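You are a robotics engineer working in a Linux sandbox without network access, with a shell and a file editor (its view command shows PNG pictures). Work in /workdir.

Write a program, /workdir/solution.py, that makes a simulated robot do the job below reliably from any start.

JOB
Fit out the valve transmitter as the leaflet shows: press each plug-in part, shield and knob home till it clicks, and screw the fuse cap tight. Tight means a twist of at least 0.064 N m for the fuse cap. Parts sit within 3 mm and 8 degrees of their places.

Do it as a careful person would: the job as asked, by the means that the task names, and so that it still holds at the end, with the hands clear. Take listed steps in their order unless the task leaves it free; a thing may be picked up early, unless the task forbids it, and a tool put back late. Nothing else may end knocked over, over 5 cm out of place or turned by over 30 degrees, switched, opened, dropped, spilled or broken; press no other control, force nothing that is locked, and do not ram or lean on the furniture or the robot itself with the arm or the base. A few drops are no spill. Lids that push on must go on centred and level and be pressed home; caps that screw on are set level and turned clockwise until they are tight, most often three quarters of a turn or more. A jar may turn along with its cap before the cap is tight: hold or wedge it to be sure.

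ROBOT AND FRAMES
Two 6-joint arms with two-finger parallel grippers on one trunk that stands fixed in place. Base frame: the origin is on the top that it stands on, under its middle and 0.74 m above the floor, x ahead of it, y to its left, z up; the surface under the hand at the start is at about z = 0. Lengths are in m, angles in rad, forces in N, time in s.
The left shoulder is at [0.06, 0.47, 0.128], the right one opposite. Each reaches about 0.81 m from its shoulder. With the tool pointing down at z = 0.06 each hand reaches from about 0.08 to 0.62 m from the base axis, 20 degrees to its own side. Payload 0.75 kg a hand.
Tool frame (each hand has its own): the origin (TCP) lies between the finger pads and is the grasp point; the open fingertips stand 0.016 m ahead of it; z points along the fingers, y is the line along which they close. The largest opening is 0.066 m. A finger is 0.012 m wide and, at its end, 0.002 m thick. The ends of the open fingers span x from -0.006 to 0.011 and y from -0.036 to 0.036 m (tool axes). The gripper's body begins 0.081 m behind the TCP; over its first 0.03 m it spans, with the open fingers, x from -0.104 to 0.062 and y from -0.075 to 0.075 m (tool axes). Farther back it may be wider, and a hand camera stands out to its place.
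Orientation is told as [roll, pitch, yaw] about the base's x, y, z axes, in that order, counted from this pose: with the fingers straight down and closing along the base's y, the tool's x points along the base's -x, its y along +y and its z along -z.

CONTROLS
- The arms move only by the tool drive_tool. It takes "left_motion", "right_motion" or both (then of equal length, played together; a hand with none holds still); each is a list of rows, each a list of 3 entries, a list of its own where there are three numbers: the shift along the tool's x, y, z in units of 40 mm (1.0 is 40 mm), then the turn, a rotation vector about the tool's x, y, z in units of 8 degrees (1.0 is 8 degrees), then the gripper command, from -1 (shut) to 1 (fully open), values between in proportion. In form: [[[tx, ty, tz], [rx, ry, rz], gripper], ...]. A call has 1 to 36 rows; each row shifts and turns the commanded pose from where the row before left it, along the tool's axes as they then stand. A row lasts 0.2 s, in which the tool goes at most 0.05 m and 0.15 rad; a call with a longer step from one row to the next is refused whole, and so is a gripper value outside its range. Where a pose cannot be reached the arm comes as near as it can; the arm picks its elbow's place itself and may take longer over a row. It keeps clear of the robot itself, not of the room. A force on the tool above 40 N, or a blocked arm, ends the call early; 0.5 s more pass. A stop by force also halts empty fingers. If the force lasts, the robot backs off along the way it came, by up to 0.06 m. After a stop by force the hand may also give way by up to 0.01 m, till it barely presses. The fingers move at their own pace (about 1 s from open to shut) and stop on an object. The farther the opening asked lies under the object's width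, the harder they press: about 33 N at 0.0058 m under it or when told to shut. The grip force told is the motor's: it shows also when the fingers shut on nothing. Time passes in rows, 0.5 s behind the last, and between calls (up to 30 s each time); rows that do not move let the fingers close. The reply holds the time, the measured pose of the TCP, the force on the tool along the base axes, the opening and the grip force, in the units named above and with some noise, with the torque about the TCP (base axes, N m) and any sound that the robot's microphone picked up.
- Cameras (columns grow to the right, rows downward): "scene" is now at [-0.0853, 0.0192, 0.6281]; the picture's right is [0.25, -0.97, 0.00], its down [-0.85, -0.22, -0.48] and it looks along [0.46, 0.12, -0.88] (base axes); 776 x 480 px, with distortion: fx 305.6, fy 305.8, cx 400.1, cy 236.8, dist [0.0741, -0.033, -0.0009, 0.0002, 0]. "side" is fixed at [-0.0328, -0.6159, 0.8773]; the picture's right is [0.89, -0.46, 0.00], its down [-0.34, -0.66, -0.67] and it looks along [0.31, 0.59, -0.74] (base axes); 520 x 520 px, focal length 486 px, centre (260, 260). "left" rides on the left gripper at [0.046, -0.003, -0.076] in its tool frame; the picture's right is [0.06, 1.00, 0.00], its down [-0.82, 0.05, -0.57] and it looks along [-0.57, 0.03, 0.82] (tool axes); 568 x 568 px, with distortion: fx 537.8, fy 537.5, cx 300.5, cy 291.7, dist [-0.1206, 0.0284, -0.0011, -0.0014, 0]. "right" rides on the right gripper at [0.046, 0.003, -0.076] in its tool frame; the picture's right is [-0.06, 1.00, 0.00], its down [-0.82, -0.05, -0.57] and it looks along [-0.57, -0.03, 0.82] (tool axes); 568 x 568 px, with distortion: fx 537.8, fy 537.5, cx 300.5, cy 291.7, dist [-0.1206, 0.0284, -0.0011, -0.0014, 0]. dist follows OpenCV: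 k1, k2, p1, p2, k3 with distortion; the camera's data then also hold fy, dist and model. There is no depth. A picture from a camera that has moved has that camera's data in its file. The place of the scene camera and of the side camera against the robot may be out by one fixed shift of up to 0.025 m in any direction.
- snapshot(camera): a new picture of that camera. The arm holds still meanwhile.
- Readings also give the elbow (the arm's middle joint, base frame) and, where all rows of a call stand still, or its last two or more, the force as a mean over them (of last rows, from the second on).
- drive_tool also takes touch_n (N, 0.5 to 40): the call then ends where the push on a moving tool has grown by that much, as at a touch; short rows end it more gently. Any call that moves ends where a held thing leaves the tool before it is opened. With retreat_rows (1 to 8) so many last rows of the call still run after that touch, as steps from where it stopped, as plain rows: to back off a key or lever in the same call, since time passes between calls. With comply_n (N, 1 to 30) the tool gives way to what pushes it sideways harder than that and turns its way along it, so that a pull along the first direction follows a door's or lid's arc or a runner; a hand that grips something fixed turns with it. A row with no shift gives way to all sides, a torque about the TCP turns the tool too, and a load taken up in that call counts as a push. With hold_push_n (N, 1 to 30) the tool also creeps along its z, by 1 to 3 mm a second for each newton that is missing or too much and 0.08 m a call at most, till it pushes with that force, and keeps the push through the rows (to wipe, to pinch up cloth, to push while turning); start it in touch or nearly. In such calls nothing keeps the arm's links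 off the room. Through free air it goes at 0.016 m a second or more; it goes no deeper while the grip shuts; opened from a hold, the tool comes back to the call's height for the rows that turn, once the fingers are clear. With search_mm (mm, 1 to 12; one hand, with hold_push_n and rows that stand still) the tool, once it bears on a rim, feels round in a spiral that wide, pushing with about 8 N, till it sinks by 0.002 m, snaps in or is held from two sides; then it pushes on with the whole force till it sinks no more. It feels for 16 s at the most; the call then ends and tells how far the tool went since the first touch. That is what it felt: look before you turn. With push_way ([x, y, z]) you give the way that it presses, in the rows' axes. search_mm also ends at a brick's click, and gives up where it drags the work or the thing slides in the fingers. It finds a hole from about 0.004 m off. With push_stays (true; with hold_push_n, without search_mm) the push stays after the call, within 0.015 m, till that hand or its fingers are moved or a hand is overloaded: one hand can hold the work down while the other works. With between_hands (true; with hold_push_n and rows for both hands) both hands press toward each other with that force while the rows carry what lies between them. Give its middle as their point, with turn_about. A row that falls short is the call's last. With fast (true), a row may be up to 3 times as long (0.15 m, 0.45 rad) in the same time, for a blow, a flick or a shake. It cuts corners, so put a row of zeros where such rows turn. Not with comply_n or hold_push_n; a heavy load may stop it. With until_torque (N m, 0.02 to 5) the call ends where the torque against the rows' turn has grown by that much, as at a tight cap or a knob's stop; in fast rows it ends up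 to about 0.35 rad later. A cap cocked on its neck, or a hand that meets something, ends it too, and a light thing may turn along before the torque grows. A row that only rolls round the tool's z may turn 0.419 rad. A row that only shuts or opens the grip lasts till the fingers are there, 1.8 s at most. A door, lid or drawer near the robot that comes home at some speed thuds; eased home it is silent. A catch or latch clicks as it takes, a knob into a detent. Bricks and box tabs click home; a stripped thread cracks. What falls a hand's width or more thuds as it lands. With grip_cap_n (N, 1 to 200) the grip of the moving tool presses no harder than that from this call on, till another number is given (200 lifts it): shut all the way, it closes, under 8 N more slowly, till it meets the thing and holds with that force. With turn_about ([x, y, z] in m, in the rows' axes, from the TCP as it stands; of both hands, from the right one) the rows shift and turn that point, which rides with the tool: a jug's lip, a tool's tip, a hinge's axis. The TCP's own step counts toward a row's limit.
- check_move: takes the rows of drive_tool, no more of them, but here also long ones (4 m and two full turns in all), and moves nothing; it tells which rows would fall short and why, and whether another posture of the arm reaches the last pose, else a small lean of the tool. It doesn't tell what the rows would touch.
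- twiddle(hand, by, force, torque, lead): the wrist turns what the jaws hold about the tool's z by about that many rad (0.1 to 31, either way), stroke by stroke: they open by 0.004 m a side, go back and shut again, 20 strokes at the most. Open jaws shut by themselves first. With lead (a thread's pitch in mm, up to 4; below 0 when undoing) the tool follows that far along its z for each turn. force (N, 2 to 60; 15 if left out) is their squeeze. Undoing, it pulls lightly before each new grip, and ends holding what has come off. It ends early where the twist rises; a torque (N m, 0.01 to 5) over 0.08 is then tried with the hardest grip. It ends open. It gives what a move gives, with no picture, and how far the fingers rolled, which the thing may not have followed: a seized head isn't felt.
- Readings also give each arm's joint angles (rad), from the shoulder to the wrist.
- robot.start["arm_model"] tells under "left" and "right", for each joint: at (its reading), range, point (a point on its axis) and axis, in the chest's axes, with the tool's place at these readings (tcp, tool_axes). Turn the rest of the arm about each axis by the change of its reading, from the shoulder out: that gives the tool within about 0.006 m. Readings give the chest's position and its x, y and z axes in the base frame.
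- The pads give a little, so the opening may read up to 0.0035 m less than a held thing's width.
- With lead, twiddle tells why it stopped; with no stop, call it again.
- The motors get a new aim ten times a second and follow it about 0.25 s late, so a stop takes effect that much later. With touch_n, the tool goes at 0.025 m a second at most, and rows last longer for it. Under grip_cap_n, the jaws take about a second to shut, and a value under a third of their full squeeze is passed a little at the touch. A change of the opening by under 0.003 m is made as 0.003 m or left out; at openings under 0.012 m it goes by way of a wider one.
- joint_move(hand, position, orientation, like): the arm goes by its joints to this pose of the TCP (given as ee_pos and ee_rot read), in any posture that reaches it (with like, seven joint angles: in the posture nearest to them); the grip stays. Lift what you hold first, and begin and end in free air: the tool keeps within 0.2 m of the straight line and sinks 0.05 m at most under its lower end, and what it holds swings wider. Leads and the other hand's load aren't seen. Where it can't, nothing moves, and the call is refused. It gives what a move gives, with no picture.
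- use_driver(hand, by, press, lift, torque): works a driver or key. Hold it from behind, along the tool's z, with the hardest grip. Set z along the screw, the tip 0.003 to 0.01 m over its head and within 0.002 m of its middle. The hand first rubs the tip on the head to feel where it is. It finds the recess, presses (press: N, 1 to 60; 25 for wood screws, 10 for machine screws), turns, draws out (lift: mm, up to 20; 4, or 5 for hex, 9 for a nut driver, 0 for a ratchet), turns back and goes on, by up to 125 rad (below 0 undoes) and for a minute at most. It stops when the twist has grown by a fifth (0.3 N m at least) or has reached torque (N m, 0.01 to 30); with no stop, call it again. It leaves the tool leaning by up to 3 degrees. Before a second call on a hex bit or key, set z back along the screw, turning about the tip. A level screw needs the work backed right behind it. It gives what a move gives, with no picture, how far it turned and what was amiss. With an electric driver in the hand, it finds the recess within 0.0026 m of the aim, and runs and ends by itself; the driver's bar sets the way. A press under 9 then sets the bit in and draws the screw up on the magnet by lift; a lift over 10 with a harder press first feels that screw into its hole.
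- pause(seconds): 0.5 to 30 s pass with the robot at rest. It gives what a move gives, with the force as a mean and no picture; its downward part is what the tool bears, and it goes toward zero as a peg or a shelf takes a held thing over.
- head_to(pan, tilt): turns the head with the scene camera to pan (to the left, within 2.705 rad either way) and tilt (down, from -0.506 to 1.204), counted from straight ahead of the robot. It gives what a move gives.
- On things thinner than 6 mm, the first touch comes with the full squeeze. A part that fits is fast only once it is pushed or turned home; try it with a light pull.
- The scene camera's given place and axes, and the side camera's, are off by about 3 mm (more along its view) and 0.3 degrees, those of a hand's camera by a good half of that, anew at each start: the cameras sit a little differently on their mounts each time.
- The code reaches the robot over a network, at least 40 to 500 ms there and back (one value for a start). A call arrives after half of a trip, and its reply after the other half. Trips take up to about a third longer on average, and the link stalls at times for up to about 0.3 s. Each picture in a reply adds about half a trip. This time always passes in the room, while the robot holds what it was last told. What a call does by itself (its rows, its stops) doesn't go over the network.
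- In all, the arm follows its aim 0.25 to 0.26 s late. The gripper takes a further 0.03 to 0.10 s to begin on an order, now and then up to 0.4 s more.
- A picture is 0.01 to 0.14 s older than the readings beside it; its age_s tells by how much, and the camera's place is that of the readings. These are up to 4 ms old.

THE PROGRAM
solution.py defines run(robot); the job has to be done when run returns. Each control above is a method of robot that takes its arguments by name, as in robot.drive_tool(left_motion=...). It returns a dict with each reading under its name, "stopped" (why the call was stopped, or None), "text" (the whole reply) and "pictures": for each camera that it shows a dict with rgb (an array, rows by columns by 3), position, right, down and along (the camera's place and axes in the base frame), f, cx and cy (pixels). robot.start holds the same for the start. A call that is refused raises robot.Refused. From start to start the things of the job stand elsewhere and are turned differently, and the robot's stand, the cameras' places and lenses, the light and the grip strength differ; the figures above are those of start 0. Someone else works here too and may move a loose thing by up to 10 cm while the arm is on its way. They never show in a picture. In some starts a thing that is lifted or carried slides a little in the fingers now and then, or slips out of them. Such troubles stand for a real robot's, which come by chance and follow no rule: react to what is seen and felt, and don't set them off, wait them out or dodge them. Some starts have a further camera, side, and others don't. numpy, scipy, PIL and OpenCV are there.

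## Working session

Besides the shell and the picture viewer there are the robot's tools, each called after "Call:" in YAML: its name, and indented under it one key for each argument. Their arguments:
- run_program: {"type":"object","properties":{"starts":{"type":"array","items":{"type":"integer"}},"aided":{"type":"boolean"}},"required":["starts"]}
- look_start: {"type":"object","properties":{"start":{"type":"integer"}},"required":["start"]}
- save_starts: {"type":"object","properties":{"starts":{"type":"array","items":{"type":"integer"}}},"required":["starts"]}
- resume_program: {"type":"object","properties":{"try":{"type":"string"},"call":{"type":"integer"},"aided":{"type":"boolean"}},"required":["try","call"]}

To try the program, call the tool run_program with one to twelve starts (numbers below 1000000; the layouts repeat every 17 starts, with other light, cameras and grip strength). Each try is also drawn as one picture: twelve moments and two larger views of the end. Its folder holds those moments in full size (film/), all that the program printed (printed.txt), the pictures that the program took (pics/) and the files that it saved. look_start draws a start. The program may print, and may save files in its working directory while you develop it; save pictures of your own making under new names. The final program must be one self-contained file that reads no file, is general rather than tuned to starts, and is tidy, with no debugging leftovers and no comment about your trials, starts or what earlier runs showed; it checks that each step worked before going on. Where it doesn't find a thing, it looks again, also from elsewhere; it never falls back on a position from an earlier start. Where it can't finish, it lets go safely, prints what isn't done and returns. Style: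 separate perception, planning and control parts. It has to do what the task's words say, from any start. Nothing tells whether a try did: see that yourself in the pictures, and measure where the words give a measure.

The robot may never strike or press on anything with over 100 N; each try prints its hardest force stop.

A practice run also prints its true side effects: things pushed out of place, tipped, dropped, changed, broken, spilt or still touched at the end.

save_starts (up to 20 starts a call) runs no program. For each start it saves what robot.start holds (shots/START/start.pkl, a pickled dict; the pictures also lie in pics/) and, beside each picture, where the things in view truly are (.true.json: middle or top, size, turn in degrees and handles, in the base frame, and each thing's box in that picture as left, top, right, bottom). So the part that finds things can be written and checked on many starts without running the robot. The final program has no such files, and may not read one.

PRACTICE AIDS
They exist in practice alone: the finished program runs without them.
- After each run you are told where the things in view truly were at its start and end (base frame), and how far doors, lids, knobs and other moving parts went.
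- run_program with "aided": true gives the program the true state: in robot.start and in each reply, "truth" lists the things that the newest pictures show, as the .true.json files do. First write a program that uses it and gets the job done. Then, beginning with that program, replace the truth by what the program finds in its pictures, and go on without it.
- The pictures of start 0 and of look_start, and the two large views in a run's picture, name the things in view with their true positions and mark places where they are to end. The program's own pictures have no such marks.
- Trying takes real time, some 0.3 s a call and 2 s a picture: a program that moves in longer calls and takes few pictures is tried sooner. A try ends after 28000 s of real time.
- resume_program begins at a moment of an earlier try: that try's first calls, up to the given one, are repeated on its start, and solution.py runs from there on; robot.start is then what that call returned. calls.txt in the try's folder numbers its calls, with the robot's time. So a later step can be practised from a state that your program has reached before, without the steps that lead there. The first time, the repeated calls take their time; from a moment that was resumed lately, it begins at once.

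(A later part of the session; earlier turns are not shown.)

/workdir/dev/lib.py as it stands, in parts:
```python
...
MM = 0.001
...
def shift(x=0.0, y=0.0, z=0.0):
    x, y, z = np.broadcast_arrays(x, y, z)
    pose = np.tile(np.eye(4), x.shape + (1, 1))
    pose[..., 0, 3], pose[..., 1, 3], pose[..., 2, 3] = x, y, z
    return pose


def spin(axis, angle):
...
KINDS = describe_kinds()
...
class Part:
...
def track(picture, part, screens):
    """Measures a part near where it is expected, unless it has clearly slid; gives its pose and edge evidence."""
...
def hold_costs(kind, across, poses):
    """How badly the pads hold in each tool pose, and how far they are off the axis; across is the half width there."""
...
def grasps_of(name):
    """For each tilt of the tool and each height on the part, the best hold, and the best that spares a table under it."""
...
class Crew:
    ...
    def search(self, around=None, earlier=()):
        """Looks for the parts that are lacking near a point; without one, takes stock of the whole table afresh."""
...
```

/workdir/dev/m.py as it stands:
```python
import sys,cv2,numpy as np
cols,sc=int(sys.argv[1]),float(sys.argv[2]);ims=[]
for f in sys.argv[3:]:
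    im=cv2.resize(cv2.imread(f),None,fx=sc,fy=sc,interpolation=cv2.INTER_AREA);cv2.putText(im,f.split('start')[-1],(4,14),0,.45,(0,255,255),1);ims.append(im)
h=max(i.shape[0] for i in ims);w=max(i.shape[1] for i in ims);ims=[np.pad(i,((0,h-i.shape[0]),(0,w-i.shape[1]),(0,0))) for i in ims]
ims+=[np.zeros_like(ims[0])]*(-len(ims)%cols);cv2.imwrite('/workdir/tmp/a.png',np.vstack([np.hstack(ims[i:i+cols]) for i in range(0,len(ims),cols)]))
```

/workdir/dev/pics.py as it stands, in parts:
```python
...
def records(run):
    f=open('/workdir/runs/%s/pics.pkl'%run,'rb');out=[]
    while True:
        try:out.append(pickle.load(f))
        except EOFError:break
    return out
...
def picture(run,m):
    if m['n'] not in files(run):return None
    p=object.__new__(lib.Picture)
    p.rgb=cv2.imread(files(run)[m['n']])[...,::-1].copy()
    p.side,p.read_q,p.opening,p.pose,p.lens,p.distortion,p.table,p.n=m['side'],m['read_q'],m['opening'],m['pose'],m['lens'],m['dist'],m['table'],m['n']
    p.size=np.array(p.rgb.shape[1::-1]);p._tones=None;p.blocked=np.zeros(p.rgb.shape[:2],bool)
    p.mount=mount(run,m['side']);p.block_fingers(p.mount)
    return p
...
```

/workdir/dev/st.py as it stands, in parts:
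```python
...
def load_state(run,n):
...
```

```bash
cd /workdir && cat src/o_grasps.py src/p_routes.py
```

```text
# ======================================================================
# Planning: how to hold a part
# ======================================================================

FINGER_CORNERS = np.array([(x, 0, z) for z, least, most, _ in FINGER for x in (least, most)])
LEAST_GAP = 0.0008
LEAST_RISE = 0.036
# How a fingertip may be set beside a part, least and most: its height as a share of the part's, the gap between them,
# how far it is off the line of the push, and the tool's turn, roll and tilt.
TOUCH_RANGE = np.array([(0.3, 0.002, -0.3, -np.pi, -0.7, -1.0), (0.85, 0.008, 0.3, np.pi, 0.7, 1.0)])


def pad_points(step=0.001, border=0.0015):
    """Points on the part of a finger's face that can be relied on to hold."""
    heights = np.arange(FINGER[0, 0] - border, -0.012, -step)
    least, most = (np.interp(-heights, -FINGER[:, 0], FINGER[:, column]) for column in (1, 2))
    return np.array([(x, 0, z) for z, a, b in zip(heights, least, most) for x in np.arange(a + border, b - border, step)])


PAD = pad_points()


@dataclass
class Grasps:
    """Ways to hold a kind of part: tool poses in its frame, the width held and how badly each one holds."""
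    poses: np.ndarray
    widths: np.ndarray
    costs: np.ndarray
    press_costs: np.ndarray     # how badly it suits pressing the part home


def hold_costs(kind, across, poses):
    """How badly the pads hold in each tool pose, and how far they are off the axis; across is the half width there."""
    bottom, top, _ = HOLDS[kind.name]
    pads = move_points(poses, PAD) / MM
    touch = (np.abs(pads[..., X]) < (1.0 if kind.is_round else across - 1)) & (pads[..., Z] > bottom) & (pads[..., Z] < top)
    count = touch.sum(1) + 1e-9
    centre = (pads * touch[..., None]).sum(1) / count[:, None]
    lever = (np.linalg.norm(pads - centre[:, None], axis=2) * touch).sum(1) / count
    costs = 6 / np.clip(lever, 0.1, 4.5) + 0.02 * np.abs(centre[:, Z] - 0.6 * kind.height)
    return np.where(lever > 1.2, costs, np.inf), np.abs(centre[:, X])


@functools.cache
def grasps_of(name):
    """For each tilt of the tool and each height on the part, the best hold, and the best that spares a table under it."""
    kind, rows = KINDS[name], []
    heights = np.arange(-12, kind.height + 14, max(2.5, kind.height / 10))
    x, z = np.meshgrid(np.arange(-18, 18.1), heights)
    for way, width in enumerate(HOLDS[name][2][:1 if kind.half[X] == kind.half[Y] else 2]):
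        for tilt in np.arange(-145, 146, 5) * DEG:
            poses = shift(x.ravel() * MM, 0, z.ravel() * MM) @ spin(Y, tilt) @ FINGERS_DOWN
            costs, off_axis = hold_costs(kind, kind.half[way], poses)
            for ledge in part_solids(kind, np.eye(4))[1:]:
                costs[ledge.distance(move_points(poses, FINGER_CORNERS + (0, width / 2 * MM, 0))).min(1) < 0.004] = np.inf
            merits = (costs + 0.25 * off_axis).reshape(x.shape)
            beyond = (-np.sign(tilt + 1e-9) * move_points(poses, FINGER_CORNERS)[..., X] / MM).max(1)
            sparing = np.where(beyond.reshape(x.shape) < kind.half[way] - 1.5, merits, np.inf)
            chosen = {row * x.shape[1] + table[row].argmin() for table in (merits, sparing)
                      for row in range(len(heights)) if table[row].min() < 5.5}
            rows += [(spin(Z, way * np.pi / 2) @ poses[i], width * MM, costs[i] + 0.1 * off_axis[i],
                      0.15 * off_axis[i] + 0.3 * (tilt / (60 * DEG)) ** 2) for i in sorted(chosen)]
    return Grasps(*(np.array(column) for column in zip(*rows)))


def fingertip_poses():
    """Tool poses, tilted by various amounts, with the lowest edge of the fingertips at the origin; and the tilts."""
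    tilts = np.arange(-50, 51, 10) * DEG
    poses = spin(Y, tilts) @ FINGERS_DOWN
    tips = np.array([(0, 0, FINGER[0, 0]), (FINGER[0, 2], 0, FINGER[0, 0])])
    touching = np.where(tilts[:, None] == 0, tips.mean(0), tips[move_points(poses, tips)[..., Z].argmin(1)])
    return poses @ shift(*-touching.T), tilts


def presses_of(kind):
    """Ways to set the fingertips on top of a part in its seat."""
    height, opening = PRESSES[kind.name]
    poses, tilts = fingertip_poses()
    return Grasps(shift(z=height * MM) @ poses, np.full(len(tilts), opening * MM), 2 * tilts ** 2, 2 * tilts ** 2)


def touches_of(part, run, choices, aside):
    """Tool poses with a fingertip beside a part that is to be pushed; aside is which open finger it is, 0 for shut ones."""
    height, gap, askew, turn, roll, tilt = choices.T
    ways = spin(Z, askew)[:, :3, :3] @ unit(run)
    spots = part.middle * (1, 1, 0) + 2 * part.middle[Z] * height[:, None] * UP - 0.08 * ways
    for _ in range(8):
        spots += ways * (np.min([solid.distance(spots) for solid in part.solids()], axis=0) - gap)[:, None]
    tip = shift(FINGER[0, 1:3].mean(), aside * (FULL_OPENING + FINGER[0, 3]) / 2, FINGER[0, 0])
    return shift(*spots.T) @ spin(Z, turn) @ spin(X, roll) @ spin(Y, tilt) @ FINGERS_DOWN @ inverse(tip)


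def setback_costs(side, tools, setbacks):
    """What speaks against tool poses that are like those at which something went wrong."""
    unlike = [np.linalg.norm((tools - tool)[:, :3] * (3, 3, 3, 25), axis=(1, 2)) for its_side, tool in setbacks if its_side == side]
    return 5 * np.exp(-np.square(unlike)).sum(0)


def like_turns(kind, finely=False):
    """The turns about its axis that leave a part looking the same."""
    count = (48 if finely else 24) if kind.is_round else 4 if kind.half[X] == kind.half[Y] else 2
    return spin(Z, np.arange(count) * 2 * np.pi / count)


@dataclass(eq=False)
class Place:
    """Somewhere that a part is, or may be put."""
    pose: np.ndarray
    posture: str
    lift: float = 0.0           # how far the part has to rise to be free
    lowest: float = -1.0        # the least height on the part that the fingers may reach down to
    cost: float = 0.0
    slant: float = 0.1          # how far from level the fingers may close
    seat: Seat = None


@dataclass
class Stance:
    """An arm at a part: the part's pose, turned about its axis to suit, and how to come and go."""
    pose: np.ndarray
    opening: float
    rise: float
    way: np.ndarray     # the shift for each unit of height: straight up, unless that leads too near the arm's foot

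    def raised(self, tool, height=None):
        return shift(*self.way * (self.rise if height is None else height)) @ tool


class Access:
    """For each grasp, what it costs one arm to be at a part in some place; hopeful until `check` is called."""

    def __init__(self, space, kind, place, grasps, setbacks=()):
        self.space, self.grasps, self.checked = space, grasps, False
        self.turned = place.pose @ like_turns(kind, place.posture == "lying")
        closing, pointing = (grasps.poses[:, :3, axis] @ self.turned[:, Z, :3].T for axis in (Y, Z))
        corners = move_points(grasps.poses, FINGER_CORNERS)
        usable = (np.abs(closing) < place.slant) & (pointing < 0.05) & (corners[..., Z].min(1) > place.lowest)[:, None]
        self.grasp, self.turn = np.nonzero(usable)
        tools = self.turned[self.turn] @ grasps.poses[self.grasp]
        top = max(solid.pose[Z, 3] + solid.extent[Z] for solid in part_solids(kind, place.pose))
        tips = move_points(tools, FINGER_CORNERS[:6])[..., Z].min(1, initial=np.inf)
        self.rises = np.maximum(top - tips + 0.012, max(place.lift + 0.016, LEAST_RISE))
        outward, level = (tools[:, :3, 3] - SHOULDER[space.side]) * (1, 1, 0), unit(np.cross(tools[:, :3, Y], UP))
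        lean = np.clip((0.17 - np.linalg.norm(outward, axis=1)) / 0.05, 0, 0.8) * (level * unit(outward)).sum(1)
        self.ways = UP + lean[:, None] * level
        self.q = space.kinematics.joints(tools)
        above = space.kinematics.joints(shift(*self.ways.T * self.rises) @ tools)
        room = np.minimum(space.joint_room(self.q), space.joint_room(above))
        if lean.any():
            room = np.minimum(room, 12 * np.minimum(space.guard_gap(above), space.guard_gap((self.q + above) / 2)))
        q = np.nan_to_num(self.q, nan=1.0)
        costs = 0.1 / np.maximum(room, 1e-3) + 8 * closing[usable] ** 2 + 0.15 * q[:, 3] ** 2 + 0.03 * q[:, 5] ** 2
        costs += 0.3 / np.maximum(q[:, 2] - 0.2, 0.05) ** 2 + setback_costs(space.side, tools, setbacks)
        self.choices = np.where(room > 0.025, costs, np.inf)
        self.openings = np.zeros(len(costs))
        self.costs = self.least(self.choices + 0.6)

    def least(self, choices):
        costs = np.full(len(self.grasps.costs), np.inf)
        np.minimum.at(costs, self.grasp, choices)
        return costs

    def check(self, wanted=None):
        """Takes in how near the hand comes to other things; grasps that are not wanted are given up."""
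        left = np.isfinite(self.choices) & (True if wanted is None else wanted[self.grasp])
        tightness = np.full(len(left), np.inf)
        widths = self.grasps.widths[self.grasp]
        for width, (spare, penalty) in itertools.product(np.unique(widths), ((0.016, 0), (0.008, 1), (0.005, 3))):
            index = np.flatnonzero(left & (widths == width))
            gap, tip_gap = self.space.gaps(self.q[index], width + spare)
            cost = np.where((gap > LEAST_GAP) & (tip_gap > LEAST_GAP), penalty + 0.008 / np.maximum(gap, 1e-4), np.inf)
            self.openings[index[cost < tightness[index]]] = width + spare
            tightness[index] = np.minimum(tightness[index], cost)
            left[index] = (cost > penalty + 2.5) & (gap > -0.006) & (tip_gap > -0.003)
        self.choices = self.choices + tightness
        self.costs, self.checked = self.least(self.choices), True

    def stance(self, grasp):
        best = np.where(self.grasp == grasp, self.choices, np.inf).argmin()
        return Stance(self.turned[self.turn[best]], self.openings[best], self.rises[best], self.ways[best])


# ======================================================================
# Planning: which part to move, with which hand, and where to
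# ======================================================================

PARKED = {"left": np.array([0.0, -0.35, 1.55, 0, 1.7, 0]), "right": np.array([-0.3, -0.35, 1.55, 0, 1.7, 0])}
MOVE_COST = 7.0
AWKWARD, TOO_AWKWARD = 9.0, 14.0
NUDGE_LENGTH, MOST_NUDGES, TIGHT_PUSH = 0.032, 7, 20.0
STANDS_ALONE = ("shield", "cooler", "fuse cap", "knob")


@dataclass
class Move:
    """One part taken up by one arm and put down again; cost is that of its whole way to its seat."""
    part: Part
    side: str
    grasp: np.ndarray
    width: float
    start: Stance
    place: Place
    end: Stance
    cost: float
    pick_cost: float


@dataclass
class Nudge:
    """One part pushed along the table by the shut fingertips, or by one of the open fingers."""
    part: Part
    side: str
    tool: np.ndarray
    opening: float
    run: np.ndarray
    cost: float


class Planner:
    def __init__(self, bench):
        self.bench = bench
        self.open_seats = leaflet_steps()
        self.setbacks = []      # (side, tool pose) pairs at which something went wrong
        self.nudges = Counter()

    def spaces(self, without=(), filled=()):
        """Each arm's free space, leaving out some parts, and as it will be once some seats are filled."""
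        calibration = self.bench.calibration
        solids = self.bench.solids(without)
        solids += [solid for seat in filled for solid in part_solids(KINDS[seat.kind], seat.pose(self.bench.chassis))]
        return [FreeSpace(calibration.kinematics[side], calibration.offsets[side], 0.0, solids, PARKED[OTHER_SIDE[side]])
                for side in SIDES]

    def accesses(self, spaces, kind, place):
        return [Access(space, kind, place, grasps_of(kind.name), self.setbacks) for space in spaces]

    def seat_place(self, seat):
        lowest = seat.depth + 0.002 if KINDS[seat.kind].pins or seat.kind == "fuse" else 0.002
        return Place(seat.pose(self.bench.chassis), "fitted", seat.lift, lowest, seat=seat)

    def present_place(self, part):
        if part.seat:
            return self.seat_place(part.seat)
        return Place(part.pose, part.posture, 0.016 * (part.posture == "racked"), slant=0.55)

    def free_spots(self, part, count=9):
        """Well spread spots on the table with room all round."""
        bench = self.bench
        points = bench.open_table(0.02)
        solids = bench.solids([part]) + STAND_SOLIDS
        room = np.min([solid.distance(points) for solid in solids], axis=0) - (part.kind.height / 2 + part.kind.pins) * MM
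        reach = np.min([np.linalg.norm((points - SHOULDER[side])[:, :2], axis=1) for side in SIDES], axis=0)
        merit = np.minimum(room, 0.05) - 0.1 * np.abs(reach - 0.33)
        merit[(room < 0.015) | (reach < 0.2) | (points[:, X] < 0.1) | (np.abs(points[:, Y]) > 0.53)] = -1
        spots = []
        while len(spots) < count and merit.max() > -1:
            spots.append(points[merit.argmax()] * (1, 1, 0))
            merit[np.linalg.norm((points - spots[-1])[:, :2], axis=1) < 0.11] = -1
        return spots

    def resting_places(self, part):
        """Where a part can be put down to be taken up in another way."""
        kind, bench, places = part.kind, self.bench, []
        for spot in self.free_spots(part):
            places += [Place(shift(*spot) @ spin(Z, turn) @ resting_pose(kind, "lying"), "lying", cost=0.5)
                       for turn in np.arange(12) * 30 * DEG]
            if kind.name in STANDS_ALONE:
                places.append(Place(shift(*spot), "standing", cost=0.5))
        others = [other for other in bench.parts if other is not part]
        for x, y, rim in RACK_HOLES.get(kind.name, ()):
            pose = bench.chassis @ shift(x * MM, y * MM, (RACK_FLOOR + kind.pins) * MM)
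            if all(other.solids()[0].distance(pose[:3, 3]) > max(kind.half) * MM + 0.008 for other in others):
                depth = (rim - RACK_FLOOR) * MM
                turns = [0] if kind.is_round else np.arange(0, 360 / len(like_turns(kind)), 15) * DEG
                places += [Place(pose @ spin(Z, turn), "racked", depth, depth + (2 - kind.pins) * MM, 4.0) for turn in turns]
        return places

    def route(self, part, seat, places=(), filled=None):
        """The first move on the best way to a seat, if need be by way of the places; None if there is no way.

        With `filled`, the seats that will be taken by then, the part only goes to one of the places for now.
        """
        kind, grasps, spaces = part.kind, grasps_of(part.kind.name), self.spaces([part])
        goal = self.seat_place(seat)
        source = self.accesses(spaces, kind, self.present_place(part))
        stops = [self.accesses(spaces if filled is None else self.spaces([part], filled), kind, goal)]
        stops += [self.accesses(spaces, kind, place) for place in places]
        places = [goal, *places]
        for own, final in zip(source, stops[0]):
            own.check(np.isfinite(final.costs) if len(places) == 1 else None)
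            final.check(np.isfinite(own.costs) if len(places) == 1 else None)
        taking = np.array([access.costs for access in source]) + grasps.costs + MOVE_COST
        while True:
            at = np.array([[access.costs for access in stop] for stop in stops])
            extra = np.array([place.cost for place in places])
            onward = np.r_[0, np.full(len(places) - 1, np.inf)]
            putting = at + np.where(np.arange(len(places))[:, None, None] == 0, grasps.press_costs, 0)
            for _ in range(3):
                holding = (putting + onward[:, None, None]).min(0)
                onward[1:] = ((at + grasps.costs + holding).min((1, 2)) + MOVE_COST + extra)[1:]
            ending = putting + onward[:, None, None]
            first = taking + ending[(filled is not None):].min(0, initial=np.inf)
            if not np.isfinite(first.min()):
                return None
            arm, grasp = np.unravel_index(first.argmin(), first.shape)
            legs = [((filled is not None) + ending[(filled is not None):, arm, grasp].argmin(), arm, grasp)]
            used = [stops[legs[0][0]][arm]]
            while legs[-1][0] != 0 and len(legs) < 5:
                stop = legs[-1][0]
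                next_arm, next_grasp = np.unravel_index((at[stop] + grasps.costs + ending.min(0)).argmin(), first.shape)
                legs.append((ending[:, next_arm, next_grasp].argmin(), next_arm, next_grasp))
                used += [stops[stop][next_arm], stops[legs[-1][0]][next_arm]]
            unchecked = [access for access in used if not access.checked]
            if not unchecked:
                return Move(part, SIDES[arm], grasps.poses[grasp], grasps.widths[grasp], source[arm].stance(grasp),
                            places[legs[0][0]], used[0].stance(grasp), first.min(), taking[arm, grasp] - MOVE_COST)
            for access in set(unchecked):
                access.check()

    def redirect(self, move, grasp, places):
        """The move as it has to be if the part is really held in this grasp, to the best of the places; or None."""
        grasps = Grasps(grasp[None], np.array([move.width]), np.zeros(1), np.zeros(1))
        space = self.spaces([move.part])[SIDES.index(move.side)]
        options = [(Access(space, move.part.kind, place, grasps, self.setbacks), place) for place in places]
        for access, _ in options:
            access.check()
        options = [(access, place) for access, place in options if np.isfinite(access.costs[0])]
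        if not options:
            return None
        access, place = min(options, key=lambda option: option[0].costs[0] + option[1].cost)
        return replace(move, grasp=grasp, place=place, end=access.stance(0))

    def way_to_table(self, move, grasp):
        """As redirect, to anywhere on the table, and from as little above it as will do."""
        places = [place for place in self.resting_places(move.part) if place.posture != "racked"]
        raised = ([replace(place, pose=shift(z=drop) @ place.pose, slant=0.3) for place in places]
                  for drop in (0, 0.004, 0.01, 0.02))
        return next(filter(None, (self.redirect(move, grasp, choice) for choice in raised)), None)

    def pick_cost(self, part, without=(), filled=(), moved=(0, 0, 0)):
        """How awkward it is at best to take a part up, if need be once it is moved by so much."""
        place = replace(self.present_place(part), pose=shift(*moved) @ self.present_place(part).pose)
        accesses = self.accesses(self.spaces([part, *without], filled), part.kind, place)
        for access in accesses:
            access.check()
        return min((access.costs + access.grasps.costs).min() for access in accesses)

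    def pressing(self, part):
        """The side and the tool pose for pressing on top of a part; None if neither arm gets there."""
        presses = presses_of(part.kind)
        accesses = [Access(space, part.kind, Place(part.pose, part.posture), presses) for space in self.spaces([part])]
        for access in accesses:
            access.check()
        costs = np.array([access.costs + presses.costs for access in accesses])
        arm, press = np.unravel_index(costs.argmin(), costs.shape)
        if not np.isfinite(costs.min()):
            return None
        return SIDES[arm], accesses[arm].stance(press).pose @ presses.poses[press]

    def seats_for(self, part):
        """The open seats at which a part is to be tried next."""
        seats = [seat for seat in self.open_seats if seat.kind == part.kind.name]
        if part.kind.name not in PAIRED:
            return seats[:1]
        return [seat for seat in seats if part.misfits[seat] == min(part.misfits[other] for other in seats)]

    def put_aside(self, part):
        """A move that takes a part to somewhere from where it can be fitted when its turn comes."""
        turn = [seat.kind for seat in self.open_seats].index(part.kind.name)
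        return self.route(part, self.open_seats[turn], self.resting_places(part), self.open_seats[:turn])

    def push_costs(self, spaces, tools, run, opening):
        """How badly it suits to set the fingers down at each of the tool poses and push; above TIGHT_PUSH if not at all."""
        before, after = spaces
        gaps, guard_gaps = np.full(len(tools), 0.003), np.full(len(tools), 0.009)
        for space, step in ((before, 0 * UP), (after, run), (before, 0.015 * UP), (before, 0.03 * UP), (after, run + 0.03 * UP)):
            left = np.flatnonzero(gaps > -0.006)
            q = space.kinematics.joints(shift(*step) @ tools[left])
            gaps[left] = np.min([gaps[left], space.clearance(q, opening), space.joint_room(q) / 12], axis=0)
            guard_gaps[left] = np.minimum(guard_gaps[left], space.guard_gap(np.nan_to_num(q)))
        costs = 6 - 700 * gaps - 400 * guard_gaps + 0.5 * tools[:, Z, Z] + setback_costs(before.side, tools, self.setbacks)
        return costs + TIGHT_PUSH * (gaps < LEAST_GAP)

    def ways_to_push(self, part, run):
        """For each arm and fingertip, the best way to push a part by this much that a narrowing search finds."""
        random, (least, most) = np.random.default_rng(0), TOUCH_RANGE
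        for spaces, aside in itertools.product(zip(self.spaces(), self.spaces([part])), (0, -1, 1)):
            choices, opening = random.uniform(least, most, (4000, 6)), abs(aside) * FULL_OPENING
            for spread in (0.12, 0.07, 0.04, 0.02):
                tools = touches_of(part, run, choices, aside)
                costs = self.push_costs(spaces, tools, run, opening) + choices[:, :3] ** 2 @ (3, 1e4, 8)
                best = np.argsort(costs)[:16]
                choices = np.clip(random.normal(np.repeat(choices[best], 30, 0), spread * np.minimum(most - least, 2)), least, most)
            if costs.min() < TIGHT_PUSH:
                yield Nudge(part, spaces[0].side, tools[best[0]], opening, run, costs.min())

    def nudge(self, part):
        """A way to push a part to where it is easier to take up; None if there is none."""
        self.nudges[part.kind.name] += 1
        if part.posture == "racked" or self.nudges[part.kind.name] > MOST_NUDGES:
            return None
        runs = NUDGE_LENGTH * spin(Z, np.arange(16) * np.pi / 8)[:, :3, X]
        balls, solids = part_balls(part.kind, part.pose), self.bench.solids([part]) + STAND_SOLIDS
        now, soon, then = (gap_to_solids(balls[:, :3] + share * runs[:, None], balls[:, 3], solids, np.ones(16))
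                           for share in (0, 0.3, 1))
        outlooks = {index: min(self.pick_cost(part, moved=0.8 * runs[index]), 2 * TOO_AWKWARD) / 3 - 30 * (soon + then)[index]
                    for index in np.flatnonzero(np.minimum(soon, then) > np.minimum(now, 0.004) - 0.001)}
        best, least = None, np.inf
        for index in sorted(outlooks, key=outlooks.get):
            for nudge in self.ways_to_push(part, runs[index]) if outlooks[index] + 1.5 < least else ():
                if outlooks[index] + nudge.cost < least:
                    best, least = nudge, outlooks[index] + nudge.cost
        return best

    def make_room(self, part):
        """A move that takes away a neighbour which keeps the hand from a part, or else a nudge of the part itself."""
        others = [other for other in self.bench.loose_parts() if other is not part]
        others.sort(key=lambda other: other.solids()[0].distance(part.middle))
        count = next((count for count in range(4) if self.pick_cost(part, others[:count]) < TOO_AWKWARD), None)
        if count == 0:
            return None
        return next(filter(None, map(self.put_aside, others[:count or 0][::-1])), None) or self.nudge(part)

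    def rescue(self, move):
        """A move that takes a part away before the given move would shut it in."""
        for part in self.bench.loose_parts():
            if part is not move.part and np.linalg.norm((part.middle - move.end.pose[:3, 3])[:2]) < 0.2:
                later = self.pick_cost(part, [move.part], [move.place.seat])
                if later > AWKWARD and self.pick_cost(part) < later - 3:
                    rescue = self.put_aside(part)
                    if rescue:
                        return rescue
        return None

    def next_move(self):
        """The next move towards the leaflet's first open step; None if there is none."""
        for part in self.bench.loose_parts():
            if part.seat:
                return self.put_aside(part)
        parts = [part for part in self.bench.loose_parts() if part.kind.name == self.open_seats[0].kind]
        pairs = [(part, self.seats_for(part)[0]) for part in parts]
        moves = [self.route(part, seat) for part, seat in pairs]
        if min((move.cost for move in moves if move), default=np.inf) > 2 * MOVE_COST + AWKWARD:
            moves = [self.route(part, seat, self.resting_places(part)) for part, seat in pairs]
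        move = min(filter(None, moves), key=lambda candidate: candidate.cost, default=None)
        if move is None or move.pick_cost > TOO_AWKWARD:
            return next(filter(None, map(self.make_room, parts)), move)
        return move.place.seat and self.rescue(move) or move
```

```bash
cd /workdir/dev && cat > t57.py <<'EOF'
from lib import *
import re,sys,glob
from collections import defaultdict
S=defaultdict(list)
for run in sys.argv[1:]:
  for l in open(f'/workdir/runs/{run}/out.txt'):
    if not l.startswith('MOVE'):continue
    name=' '.join(l.split('[')[0].split()[3:-1]);m=re.search(r'tau (-?\d+) \[([^\]]*)\] -> (\w+)',l);tau=int(m[1]);t=np.array(m[2].split(),float)
    kind=KINDS[name];G=grasps_of(name);taus=np.degrees(np.arctan2(G.poses[:,2,0],-G.poses[:,2,2]))
    i=(np.linalg.norm(G.poses[:,:3,3]*1e3-t,axis=1)+np.abs(taus-tau)).argmin();g=G.poses[i];way=int(abs(g[0,1])>0.5);g0=spin(Z,-way*np.pi/2)@g
    d=np.arange(0,25);c=hold_costs(kind,kind.half[way],g0@shift(z=-d*MM))[0];c2=hold_costs(kind,kind.half[way],shift(z=d*MM)@g0)[0]
    f=lambda c:int(np.argmax(~np.isfinite(np.r_[c,np.inf])))
    S[name.split()[-1] if 'crystal' in name else name].append('%s%d:%d/%d'%(m[3][0],tau,f(c),f(c2)))
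for k,v in S.items():print(k,*sorted(v))
EOF
python t57.py 035_start21 035_start22 037_start25 037_start26 037_start28 037_start38; grep -n "^FINGER" -A4 ../src/*.py; grep -A14 "MOVE #789" ../runs/037_start28/out.txt | tail -1 | cut -c1-100; awk '/MOVE #789/{f=1} f&&/TRUE|slide|ADAPT|OUTC/{print; n++} n>12{exit}' ../runs/037_start28/out.txt | cut -c1-120
```

```text
../src/b_robot.py:15:FINGERS_DOWN = np.diag([-1.0, 1.0, -1.0, 1.0])
../src/b_robot.py-16-# The wrist is only ever bent one way, so that no path crosses its straight posture.
../src/b_robot.py-17-JOINT_RANGE = {
../src/b_robot.py-18-    "left": np.array([(-1.335, -1.3, 0.3, -3.0, 0.25, -3.0), (1.1, 1.18, 2.95, 3.0, 2.17, 3.0)]),
../src/b_robot.py-19-    "right": np.array([(-1.1, -1.3, 0.3, -3.0, 0.25, -3.0), (1.335, 1.18, 2.95, 3.0, 2.17, 3.0)])}
--
../src/b_robot.py:90:FINGER = np.array([(16, -6, 11, 2), (12, -6, 11.5, 3.8), (8, -6, 12, 5.5), (4, -6.5, 12.5, 7.3), (0, -7, 13, 9),
../src/b_robot.py-91-                   (-5, -9.5, 14, 11), (-11, -12, 15, 14), (-20, -17, 17, 18), (-30, -22, 22, 22),
../src/b_robot.py-92-                   (-41, -28, 27, 26), (-55, -30, 30, 27), (-70, -30, 30, 27)]) * MM
../src/b_robot.py-93-# Balls (x, y, z, radius) that cover the links, with the clearance they are to keep.
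../src/b_robot.py-94-UPPER_ARM_BALLS = ball_row((0, 0, 0.11), (0, 0, 0.29), 5, 0.052)
--
../src/o_grasps.py:7:FINGER_CORNERS = np.array([(x, 0, z) for z, least, most, _ in FINGER for x in (least, most)])
../src/o_grasps.py-8-LEAST_GAP = 0.0008
../src/o_grasps.py-9-LEAST_RISE = 0.036
../src/o_grasps.py-10-# How a fingertip may be set beside a part, least and most: its height as a share of the part's, the gap between them,
../src/o_grasps.py-11-# how far it is off the line of the push, and the tool's turn, roll and tilt.
travel right 4 None [ 1.2 -0.6  5.6  0.1 -5.4 -1.5]
   TRUE pre #792 [ 1.6  1.2 -1.4] (0, -150.0) 0.774
   TRUE ref #800 [ 2.1  1.1 -1.1] (0, -150.0) 0.872
   slide 0.0 [0. 0.] 0.33 0.33 0.353 down [-0.3  0.9]
   TRUE held #802 [ 1.7  1.  -0.8] (0, -150.0) 1.065
   slide 0.0 [-4.  6.] 0.264 0.174 0.269 down [-0.3  0.9]
   TRUE held #804 [-0.   2.3  6.3] (1, 90.0) 0.198
   ADAPT [ 2.9 -0.2 -6.7  1.7  0.4  0.5]
   slide 0.0 [0. 0.] 0.449 0.449 0.449 down [-0.3  0.9]
   TRUE held #806 [0.1 2.6 6.1] (1, 90.0) 0.264
   OUTCOME home [285.6 106.9  54. ]
   TRUE pre #822 [2.4 0.6 0.2] (90, 1.0) 90.035
   TRUE ref #831 [ 1.6  0.4 -0.6] (90, 1.0) 90.6
   slide 0.0 [0. 0.] 0.317 0.317 0.317 down [0.8 0.6]Traceback (most recent call last):
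  File "/workdir/dev/t57.py", line 9, in <module>
    kind=KINDS[name];G=grasps_of(name);taus=np.degrees(np.arctan2(G.poses[:,2,0],-G.poses[:,2,2]))
         ~~~~~^^^^^^
KeyError: 'cooler upside'
```

```bash
cd /workdir/dev && sed -i "s/name=' '.join(l.split('\[')\[0\].split()\[3:-1\]);/name=next(k for k in sorted(KINDS,key=len)[::-1] if ' '+k+' ' in l);/" t57.py && python t57.py 035_start21 035_start22 037_start25 037_start26 037_start28 037_start38; python m.py 3 0.8 ../runs/037_start28/o0802_held.jpg ../runs/037_start28/o0804_held.jpg ../runs/037_start28/o0806_held.jpg
```

```text
coil f-55:9/23 f-60:8/16 f-60:8/16 f-60:8/16 f-60:8/16 f-80:4/7 l100:12/25 l100:4/25 l95:13/25 l95:13/25
output valve f-50:9/22 f-50:9/22 f-55:8/12 f-55:8/12 f-55:9/22 f-60:7/12 f-60:8/21 f-60:8/21 f-60:8/21 f-70:5/10 f-75:4/9 f40:15/20 l-115:9/22 l-115:9/22 l120:8/25
cooler f-15:8/9 f-20:8/9 f-20:8/9 f-25:8/9 f-25:8/9 f-25:8/9 f-40:7/9 f-40:7/9 f10:7/7 f10:7/7 f25:9/9 f25:9/9 f25:9/9 f25:9/9 f25:9/9 f25:9/9 f30:8/9 f30:8/9 f30:8/9 f35:7/9 l-135:4/25
small valve f-60:7/13 f-70:4/7 f-70:6/12 f-75:5/11 f-85:2/4 f-85:2/4 f40:9/14 f40:9/14 f40:9/14 f40:9/14 f45:7/12 f45:7/12 f50:7/13 f60:7/14 f60:7/14 f60:7/14 f60:7/14 f65:5/8 f65:7/13 f70:5/12 l-100:8/12 l105:5/24 l105:5/24 l85:2/4
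shield f-45:10/13 f-45:10/13 f-45:10/13 f-50:5/7 f-50:8/13 f-55:10/25 f-55:8/13 f35:11/19 f35:11/19 f35:11/25 f40:12/25 f40:8/11 f40:8/11 f40:8/11 f40:8/11 f40:8/11 f40:8/11 f45:10/20 f45:7/10 f45:7/10 f50:2/3 l-105:8/25 l-120:12/18 l-135:10/25 l-80:3/9 l100:4/25 l120:10/25
relay f35:11/9 f35:11/9 f35:11/9 f35:11/9 f40:11/8 f40:11/8 l-110:22/25 l-110:22/25 l-130:12/25 l-85:19/5 l80:13/25 l90:24/23
fuse f-30:6/6 f-30:6/6 f-35:5/6 f-35:5/6 f-35:5/6 f-35:5/6
fuse cap f-15:12/16 f-15:12/16 f-15:12/16 f-15:12/16 f5:14/14 f5:14/14
crystal f-10:3/3 f-10:3/3 f-10:3/3 f-10:3/3 f-10:3/3 f-10:3/3 f-10:3/3 f-10:3/3 f-25:7/6 f-25:7/6 f-25:7/6 f-25:7/6 f-25:7/6 f-30:7/6 f-30:7/6 f-35:7/6 f-35:7/6 f-35:7/6 f20:5/4 l-75:3/12 l100:4/15 l100:4/20 l120:3/12 l120:3/12 l80:4/19 l85:5/14 l90:5/15 l90:5/15 l95:4/21 r-60:1/2 r-60:1/2 r-60:1/2 r-60:1/2 r-60:1/2 r40:1/1 r40:1/1 r40:1/1 r40:1/1 r40:1/1 r40:1/1 r40:1/1 r40:1/1 r40:1/1 r40:1/1 r40:1/1 r40:1/1 r40:1/1
knob f-15:9/9 f-15:9/9 f-15:9/9 f-20:9/9 f-20:9/9 f-25:9/10 f-25:9/10 f-30:6/7 f0:9/9 f0:9/9 f30:6/7 f35:7/9
```

View /workdir/tmp/a.png

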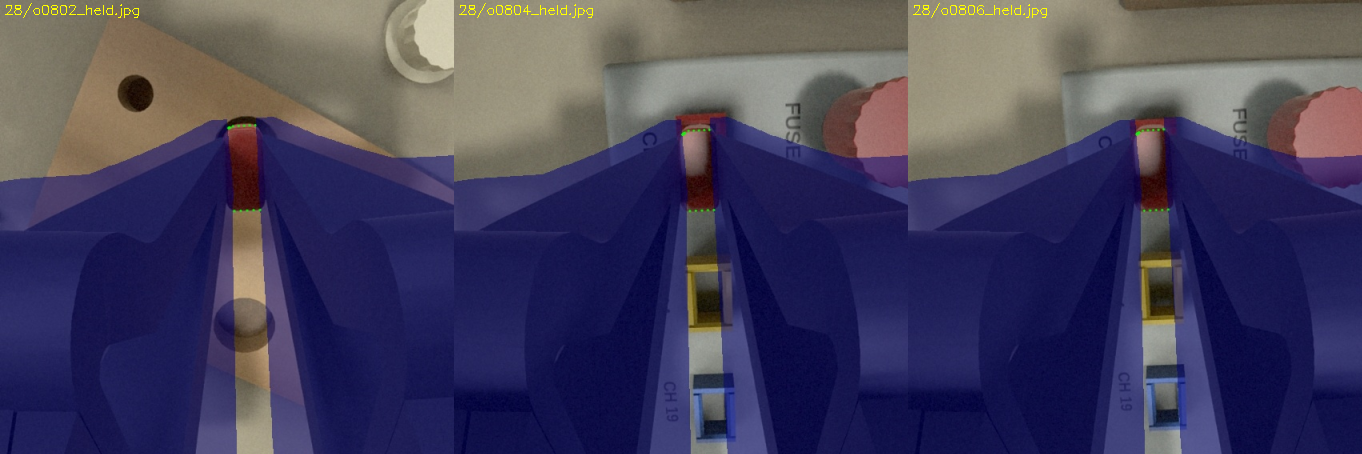

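```bash
cd /workdir && for r in 035_start21 037_start26; do grep -n "way round shield\|examine shield\|MOVE.*shield\|OUTCOME\|TROUBLE\|STEP \(8\|9\|10\|11\) " runs/$r/out.txt | awk '/STEP 8 /{f=1} /STEP 11 /{f=0} f' | cut -c1-110 | sed 's/  */ /g' | head -40; ls runs/$r | grep examine | tr '\n' ' '; done; awk '/MOVE #595/{f=1} f&&/sink/{print; n++} n>16{exit}' runs/037_start48/out.txt | cut -c1-50 | sed 's/  */ /g'
```

```text
448:STEP 8 shield #454 clicks 0
451: way round shield 0.547 1.298 1.296
452: examine shield 1.298 2
455: way round shield 0.239 1.146 1.151
456: examine shield 1.146 2
459: way round shield 0.056 0.658 0.576
460: examine shield 0.658 2
461:MOVE #468 t=1078.5 shield lying [ 475.1 -416.8 15.7] right tau -45 [-3. 0. 59.4] -> fitted [292.5 58
500: OUTCOME silent [292.5 58. 50. ]
529: OUTCOME home [292.4 -58. 50. ]
531:STEP 9 shield #528 clicks 0
532:MOVE #528 t=1183.3 shield lying [453. -37.7 15.7] right tau 45 [ 7. 0. 59.4] -> fitted [292.5 58. 
568: OUTCOME home [292.5 58. 50. ]
570:STEP 10 shield #562 clicks 0
571:MOVE #562 t=1246.0 shield lying [ 367.4 -303.7 15.2] right tau -55 [-6. 0. 59.4] -> fitted [292.5 -0
594: OUTCOME blocked [292.5 -0. 50. ]
603: OUTCOME blocked [292.5 -0. 50. ]
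613: OUTCOME blocked [292.5 -0. 50. ]
620: OUTCOME blocked [292.5 -0. 50. ]
631: OUTCOME blocked [292.5 -0. 50. ]
639: OUTCOME blocked [292.5 -0. 50. ]
645:TROUBLE the shield does not go in
648: way round shield -0.563 1.211 1.209
649: examine shield 1.209 2
650:MOVE #632 t=1378.2 shield lying [ 264.2 -517.4 16. ] right tau 120 [ 6. 0. 29.6] -> lying [ 387.9 -49
671:MOVE #655 t=1438.1 shield lying [ 385.7 -519.9 15.5] right tau 40 [ 6. 0. 59.4] -> fitted [292.5 -0.
709: OUTCOME home [292.5 -0. 50. ]
o0254_examine.jpg o0256_examine.jpg o0258_examine.jpg o0404_examine.jpg o0406_examine.jpg o0419_examine.jpg o0421_examine.jpg o0457_examine.jpg o0459_examine.jpg o0462_examine.jpg o0464_examine.jpg o0466_examine.jpg o0468_examine.jpg o0630_examine.jpg o0632_examine.jpg o0922_examine.jpg o0924_examine.jpg o0974_examine.jpg o0976_examine.jpg o0978_examine.jpg o1009_examine.jpg o1011_examine.jpg 368:STEP 8 shield #368 clicks 0
373: way round shield 0.539 1.27 1.269
374: examine shield 1.27 2
379: way round shield 0.372 1.256 1.255
380: examine shield 1.256 2
385: way round shield -0.02 1.157 1.152
386: examine shield 1.152 2
387:MOVE #381 t=974.6 shield lying [ 297.1 -471. 16.6] right tau 40 [ 6. 0. 59.4] -> fitted [288.6 58. 
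423: OUTCOME home [288.6 58. 50. ]
425:STEP 9 shield #415 clicks 0
426:MOVE #415 t=1057.9 shield lying [141.2 -80. 15.9] right tau -120 [-6. 0. 47.5] -> lying [ 386.4 -489.
446:MOVE #439 t=1130.8 shield lying [ 387.2 -519.9 15.5] right tau 35 [ 9. 0. 47.5] -> fitted [288.8 0.
451:MOVE #443 t=1144.4 shield lying [ 392.4 -516.6 15.5] right tau 35 [ 9. 0. 47.5] -> fitted [288.8 0.
488: OUTCOME home [288.8 0. 50. ]
490:STEP 10 shield #478 clicks 0
491:MOVE #478 t=1214.6 shield lying [ 40.1 -315.8 15.4] right tau 100 [11. 0. -0.1] -> lying [ 386.4 -54
511:MOVE #502 t=1276.8 shield lying [ 386. -520.2 15.5] right tau 40 [ 8. 0. 41.6] -> fitted [289. -58. 
534: OUTCOME stopped short [289. -58. 50.]
544: OUTCOME stopped short [289. -58. 50.]
555:TROUBLE the shield does not go in
560: way round shield -0.104 0.549 0.555
561: examine shield 0.555 2
562:MOVE #548 t=1384.3 shield upside down [ 284.6 -458.7 30. ] right tau -135 [-9. 0. 29.6] -> lying [ 38
572: way round shield 0.095 0.696 0.694
573: examine shield 0.696 3
589:MOVE #574 t=1452.3 shield lying [ 386.2 -519. 15.5] right tau -55 [-5. 0. 41.6] -> fitted [289. -58.
625: OUTCOME home [289. -58. 50.]
o0371_examine.jpg o0373_examine.jpg o0375_examine.jpg o0377_examine.jpg o0379_examine.jpg o0381_examine.jpg o0546_examine.jpg o0548_examine.jpg o0550_examine.jpg o0552_examine.jpg o0554_examine.jpg o0640_examine.jpg o0642_examine.jpg  sink 0 [ 0.6 -1.5 3.5 -3.6 2.4 4.9] [-1. 2
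 sink 0 [ 0.6 -0.6 1.6 -2.6 0.5 2.5] [-0.2 0
 sink 0 [ 0.4 -0.3 0.1 1.6 3. 2.3] [-0.3 -0
 sink 0 [ 0.7 -0.6 -1.8 -4.2 -0.4 -3.3] [-1.4 0
 sink 0 [ 0.9 -0.1 -3.6 -2.3 -2.2 -4.2] [ 0.4 -0
 sink 0 [ 1. 0.2 -5.5 -2.4 -2.1 -2.1] [ 0.3 -1
 sink 0 [ 0.8 -0.1 -7.5 -4.1 -2.1 -1. ] [-0.4 -1
 sink 0 [ 0.5 0.1 -7.7 -3.3 -1.1 -1.5] [-3. -0
 sink 3 [ 0.5 0.4 -8.6 -0.1 3.3 -3.3] [-1.7 1
 sink 6 [ 0.8 0.6 -9.7 3.3 3.6 -0.1] [-1.4 -1
 sink 6 [ 0.9 1. -10.7 3.4 1.6 1.9] [-
 sink 6 [ 1.2 0.8 -11.7 1.8 -0.5 0.9] [-
 sink 6 [ 1.3 0.7 -11.9 1.8 -0.5 0.9] [-
 sink 9 [ 2.9 0.6 -15. -1.7 -1.5 -2. ] [-
```

```bash
cd /workdir/dev && python m.py 4 0.6 ../runs/035_start21/o0466_examine.jpg ../runs/035_start21/o0468_examine.jpg ../runs/035_start21/o0462_examine.jpg ../runs/035_start21/o0464_examine.jpg ../runs/037_start26/o0379_examine.jpg ../runs/037_start26/o0381_examine.jpg ../runs/037_start26/o0546_examine.jpg ../runs/037_start26/o0548_examine.jpg; cat ../src/n_views.py | sed -n 55,100p
```

```text
    return shows


def covering_views(views, sights, wanted, least_gain):
    """Picks views, (camera, item) pairs, until each point is in sight as often as wanted, as far as that goes."""
    wanted, sights, chosen = wanted.copy(), sights.copy(), []
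    eyes = np.array([camera[:3, 3] for camera, _ in views])
    while len(views):
        gain = sights @ np.maximum(wanted, 0) ** 2
        best = gain.argmax()
        if gain[best] < least_gain:
            break
        chosen.append(views[best][1])
        wanted -= sights[best]
        sights[np.linalg.norm(eyes - eyes[best], axis=1) < 0.07] &= ~sights[best]
    return chosen


def close_view(spaces, mounts, point, direction, screens, postures):
    """The side and posture for a close look at a point, as nearly as may be from a direction; None if there is none."""
    cameras = camera_ring(point, (0.13, 0.18), (10, 25, 40, 55), 16)
    facing = unit(cameras[:, :3, 3] - point) @ direction
    cameras = cameras[facing > 0.3]
    eyes = np.unique(cameras[:, :3, 3].round(6), axis=0)
    hidden = np.array([eye for eye in eyes if screened(point[None], eye, screens, 0.004)[0]]).reshape(-1, 3)
    cameras = cameras[np.linalg.norm(cameras[:, None, :3, 3] - hidden, axis=2).min(1, initial=1) > 0.001]
    options = []
    for space in spaces:
        for camera, q in zip(*reachable_views(space, mounts[space.side], cameras)):
            ray = camera[:3, 3] - point
            merit = unit(ray) @ direction - 2 * np.linalg.norm(ray) - 0.03 * joint_distance(q, postures[space.side])
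            options.append((merit, space.side, q))
    return max(options, key=lambda option: option[0])[1:] if options else None


def view_before_grasp(space, mount, tool, rise, point, least_opening):
    """A posture near a grasp from which the hand's camera sees a point, and the opening to have there; or None."""
    steps = [(rise, 0), (rise, 0.03), (0.02, 0.04), (0.02, 0.07), (0.005, 0.06), (rise + 0.03, 0.05)]
    tools = np.array([shift(z=up) @ tool @ shift(z=-back) for up, back in steps])
    seen = unit(move_points(inverse(tools @ mount), point[None])[:, 0])
    q = space.kinematics.joints(tools)
    for least_facing, opening in itertools.product(np.cos([17 * DEG, 25 * DEG]), (FULL_OPENING, least_opening)):
        usable = (seen[:, Z] > least_facing) & (space.joint_room(q) > 0.02) & (space.clearance(q, opening) > 0.006)
        if usable.any():
            return q[usable.argmax()], opening
    return None
```

View /workdir/tmp/a.png

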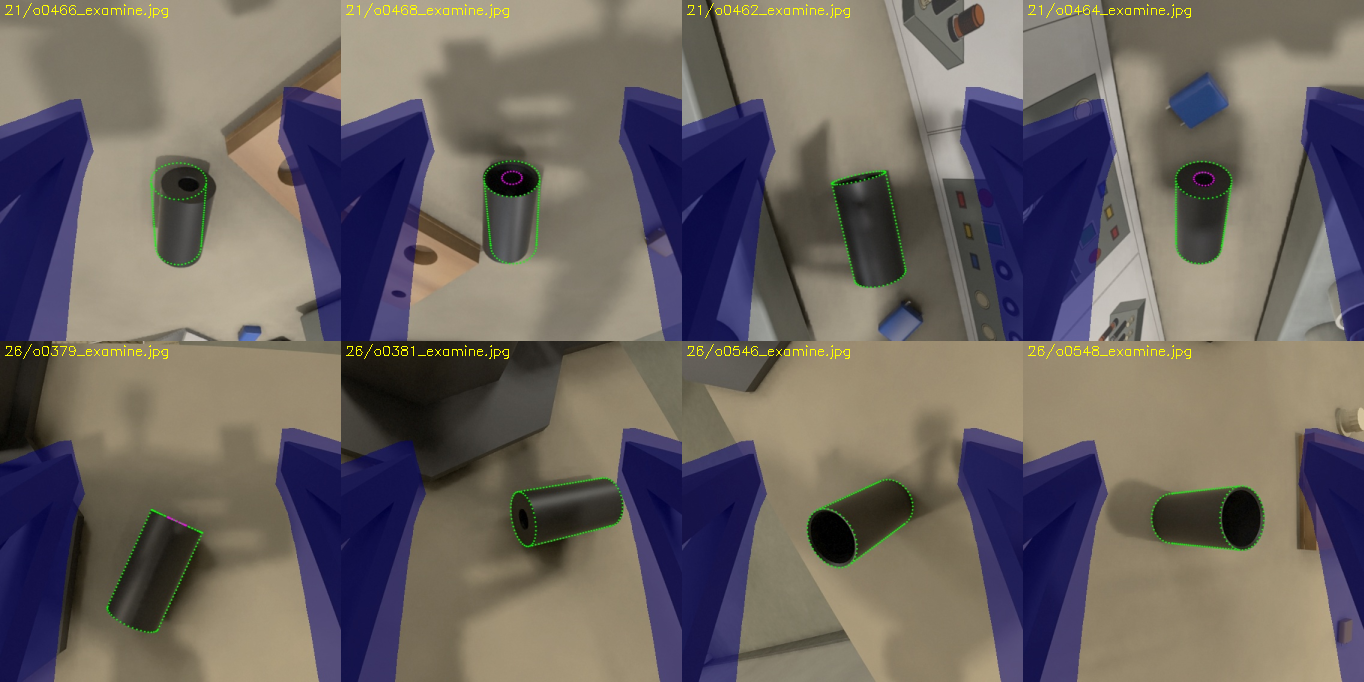

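```bash
cd /workdir/dev && cat > t58.py <<'EOF'
from st import *
import lib
def case(run,ns):
    P=[];
    for m,tag,poses,name,T in pics.records(run):
        if tag=='examine' and m['n'] in ns:P.append(pics.picture(run,m));W=poses[0];TT=T
    return P,W,TT
if __name__=='__main__':
  P,W,T=case('035_start21',(466,468));k=KINDS['shield'];part=Part(k,W,'lying');print(part.middle*1e3,W[:3,2])
  T=T['things'] if isinstance(T,dict) else T;print([(t['centre'],t['yaw']) for t in T if 'shield' in t['name']])
  for p in P:
    pose,e=track(p,part,());print(Part(k,pose,'lying').middle*1e3,pose[:3,2],e,p.side)
  for s in (0,):
    j=load_state('035_start21',8);b=j.bench if hasattr(j,'bench') else j[0]
    print([(p.middle*1e3,p.pose[:3,2]) for p in b.parts if p.kind.name=='shield'])
EOF
python t58.py; cat st.py | head -20; grep -m3 -A3 "MOVE #562" ../runs/035_start21/out.txt | cut -c1-250
```

```text
[ 367.387 -303.66    15.245] [ 0.709  0.706 -0.006]
[([0.453, -0.038, 0.016], -93.0), ([0.366, -0.3, 0.016], -140.0), ([0.475, -0.417, 0.016], -76.0)]
[ 366.913 -299.522   15.682] [ 0.762  0.648 -0.005] 0.7625651609404642 right
[ 365.555 -301.328   15.282] [ 0.764  0.645 -0.006] 0.7893640739577157 right
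[(array([ 475.403, -416.559,   14.259]), array([ 0.233, -0.972,  0.007])), (array([453.631, -37.546,  15.831]), array([-0.054, -0.999,  0.011])), (array([ 369.061, -306.05 ,   14.74 ]), array([ 0.767,  0.641, -0.009]))]
from lib import *
import lib,pickle,sys,time
import pics
np.set_printoptions(precision=3,suppress=True,linewidth=200)
def load_state(run,n):
    d=pickle.load(open(f'/workdir/runs/{run}/state{n}.pkl','rb'))
    b=Bench();b.calibration=Calibration(d['mounts'],d['first']);b.calibration.adopt(d['numbers']);b.leaflet=d['leaflet'];b.surveyed=True;b.table_colours=d['table']
    b.parts=[Part(KINDS[p[0]],*p[1:]) for p in d['parts']]
    pl=Planner(b);O=pl.open_seats
    for p in b.parts:
        if p.posture=='fitted':
            p.seat=min((s for s in O if s.kind==p.kind.name),key=lambda s:np.linalg.norm((s.pose(b.chassis)-p.pose)[:3,3]));O.remove(p.seat)
    return b,pl,d
def tau(g):return int(round(np.degrees(np.arctan2(g[2,0],-g[2,2]))))
MOVE #562 t=1246.0 shield lying [ 367.4 -303.7   15.2] right tau -55 [-6.   0.  59.4] -> fitted [292.5  -0.   50. ] cost 13.991 47.0 39.0 cpu 217
travel right 4 None [ 3.3 -2.3  3.9  1.  -1.4  0.5]
   track [67.3 67.1 66.9 67.5] [array([-1. ,  3.4, -4.7]), array([-1. ,  3.4, -4.9]), array([-1. ,  3.4, -5. ]), array([-1. ,  3.4, -4.7])]
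   before grasp 0.673 0.992 [-1.3  5.5  1.8 81.7 13.3  0.2]
```

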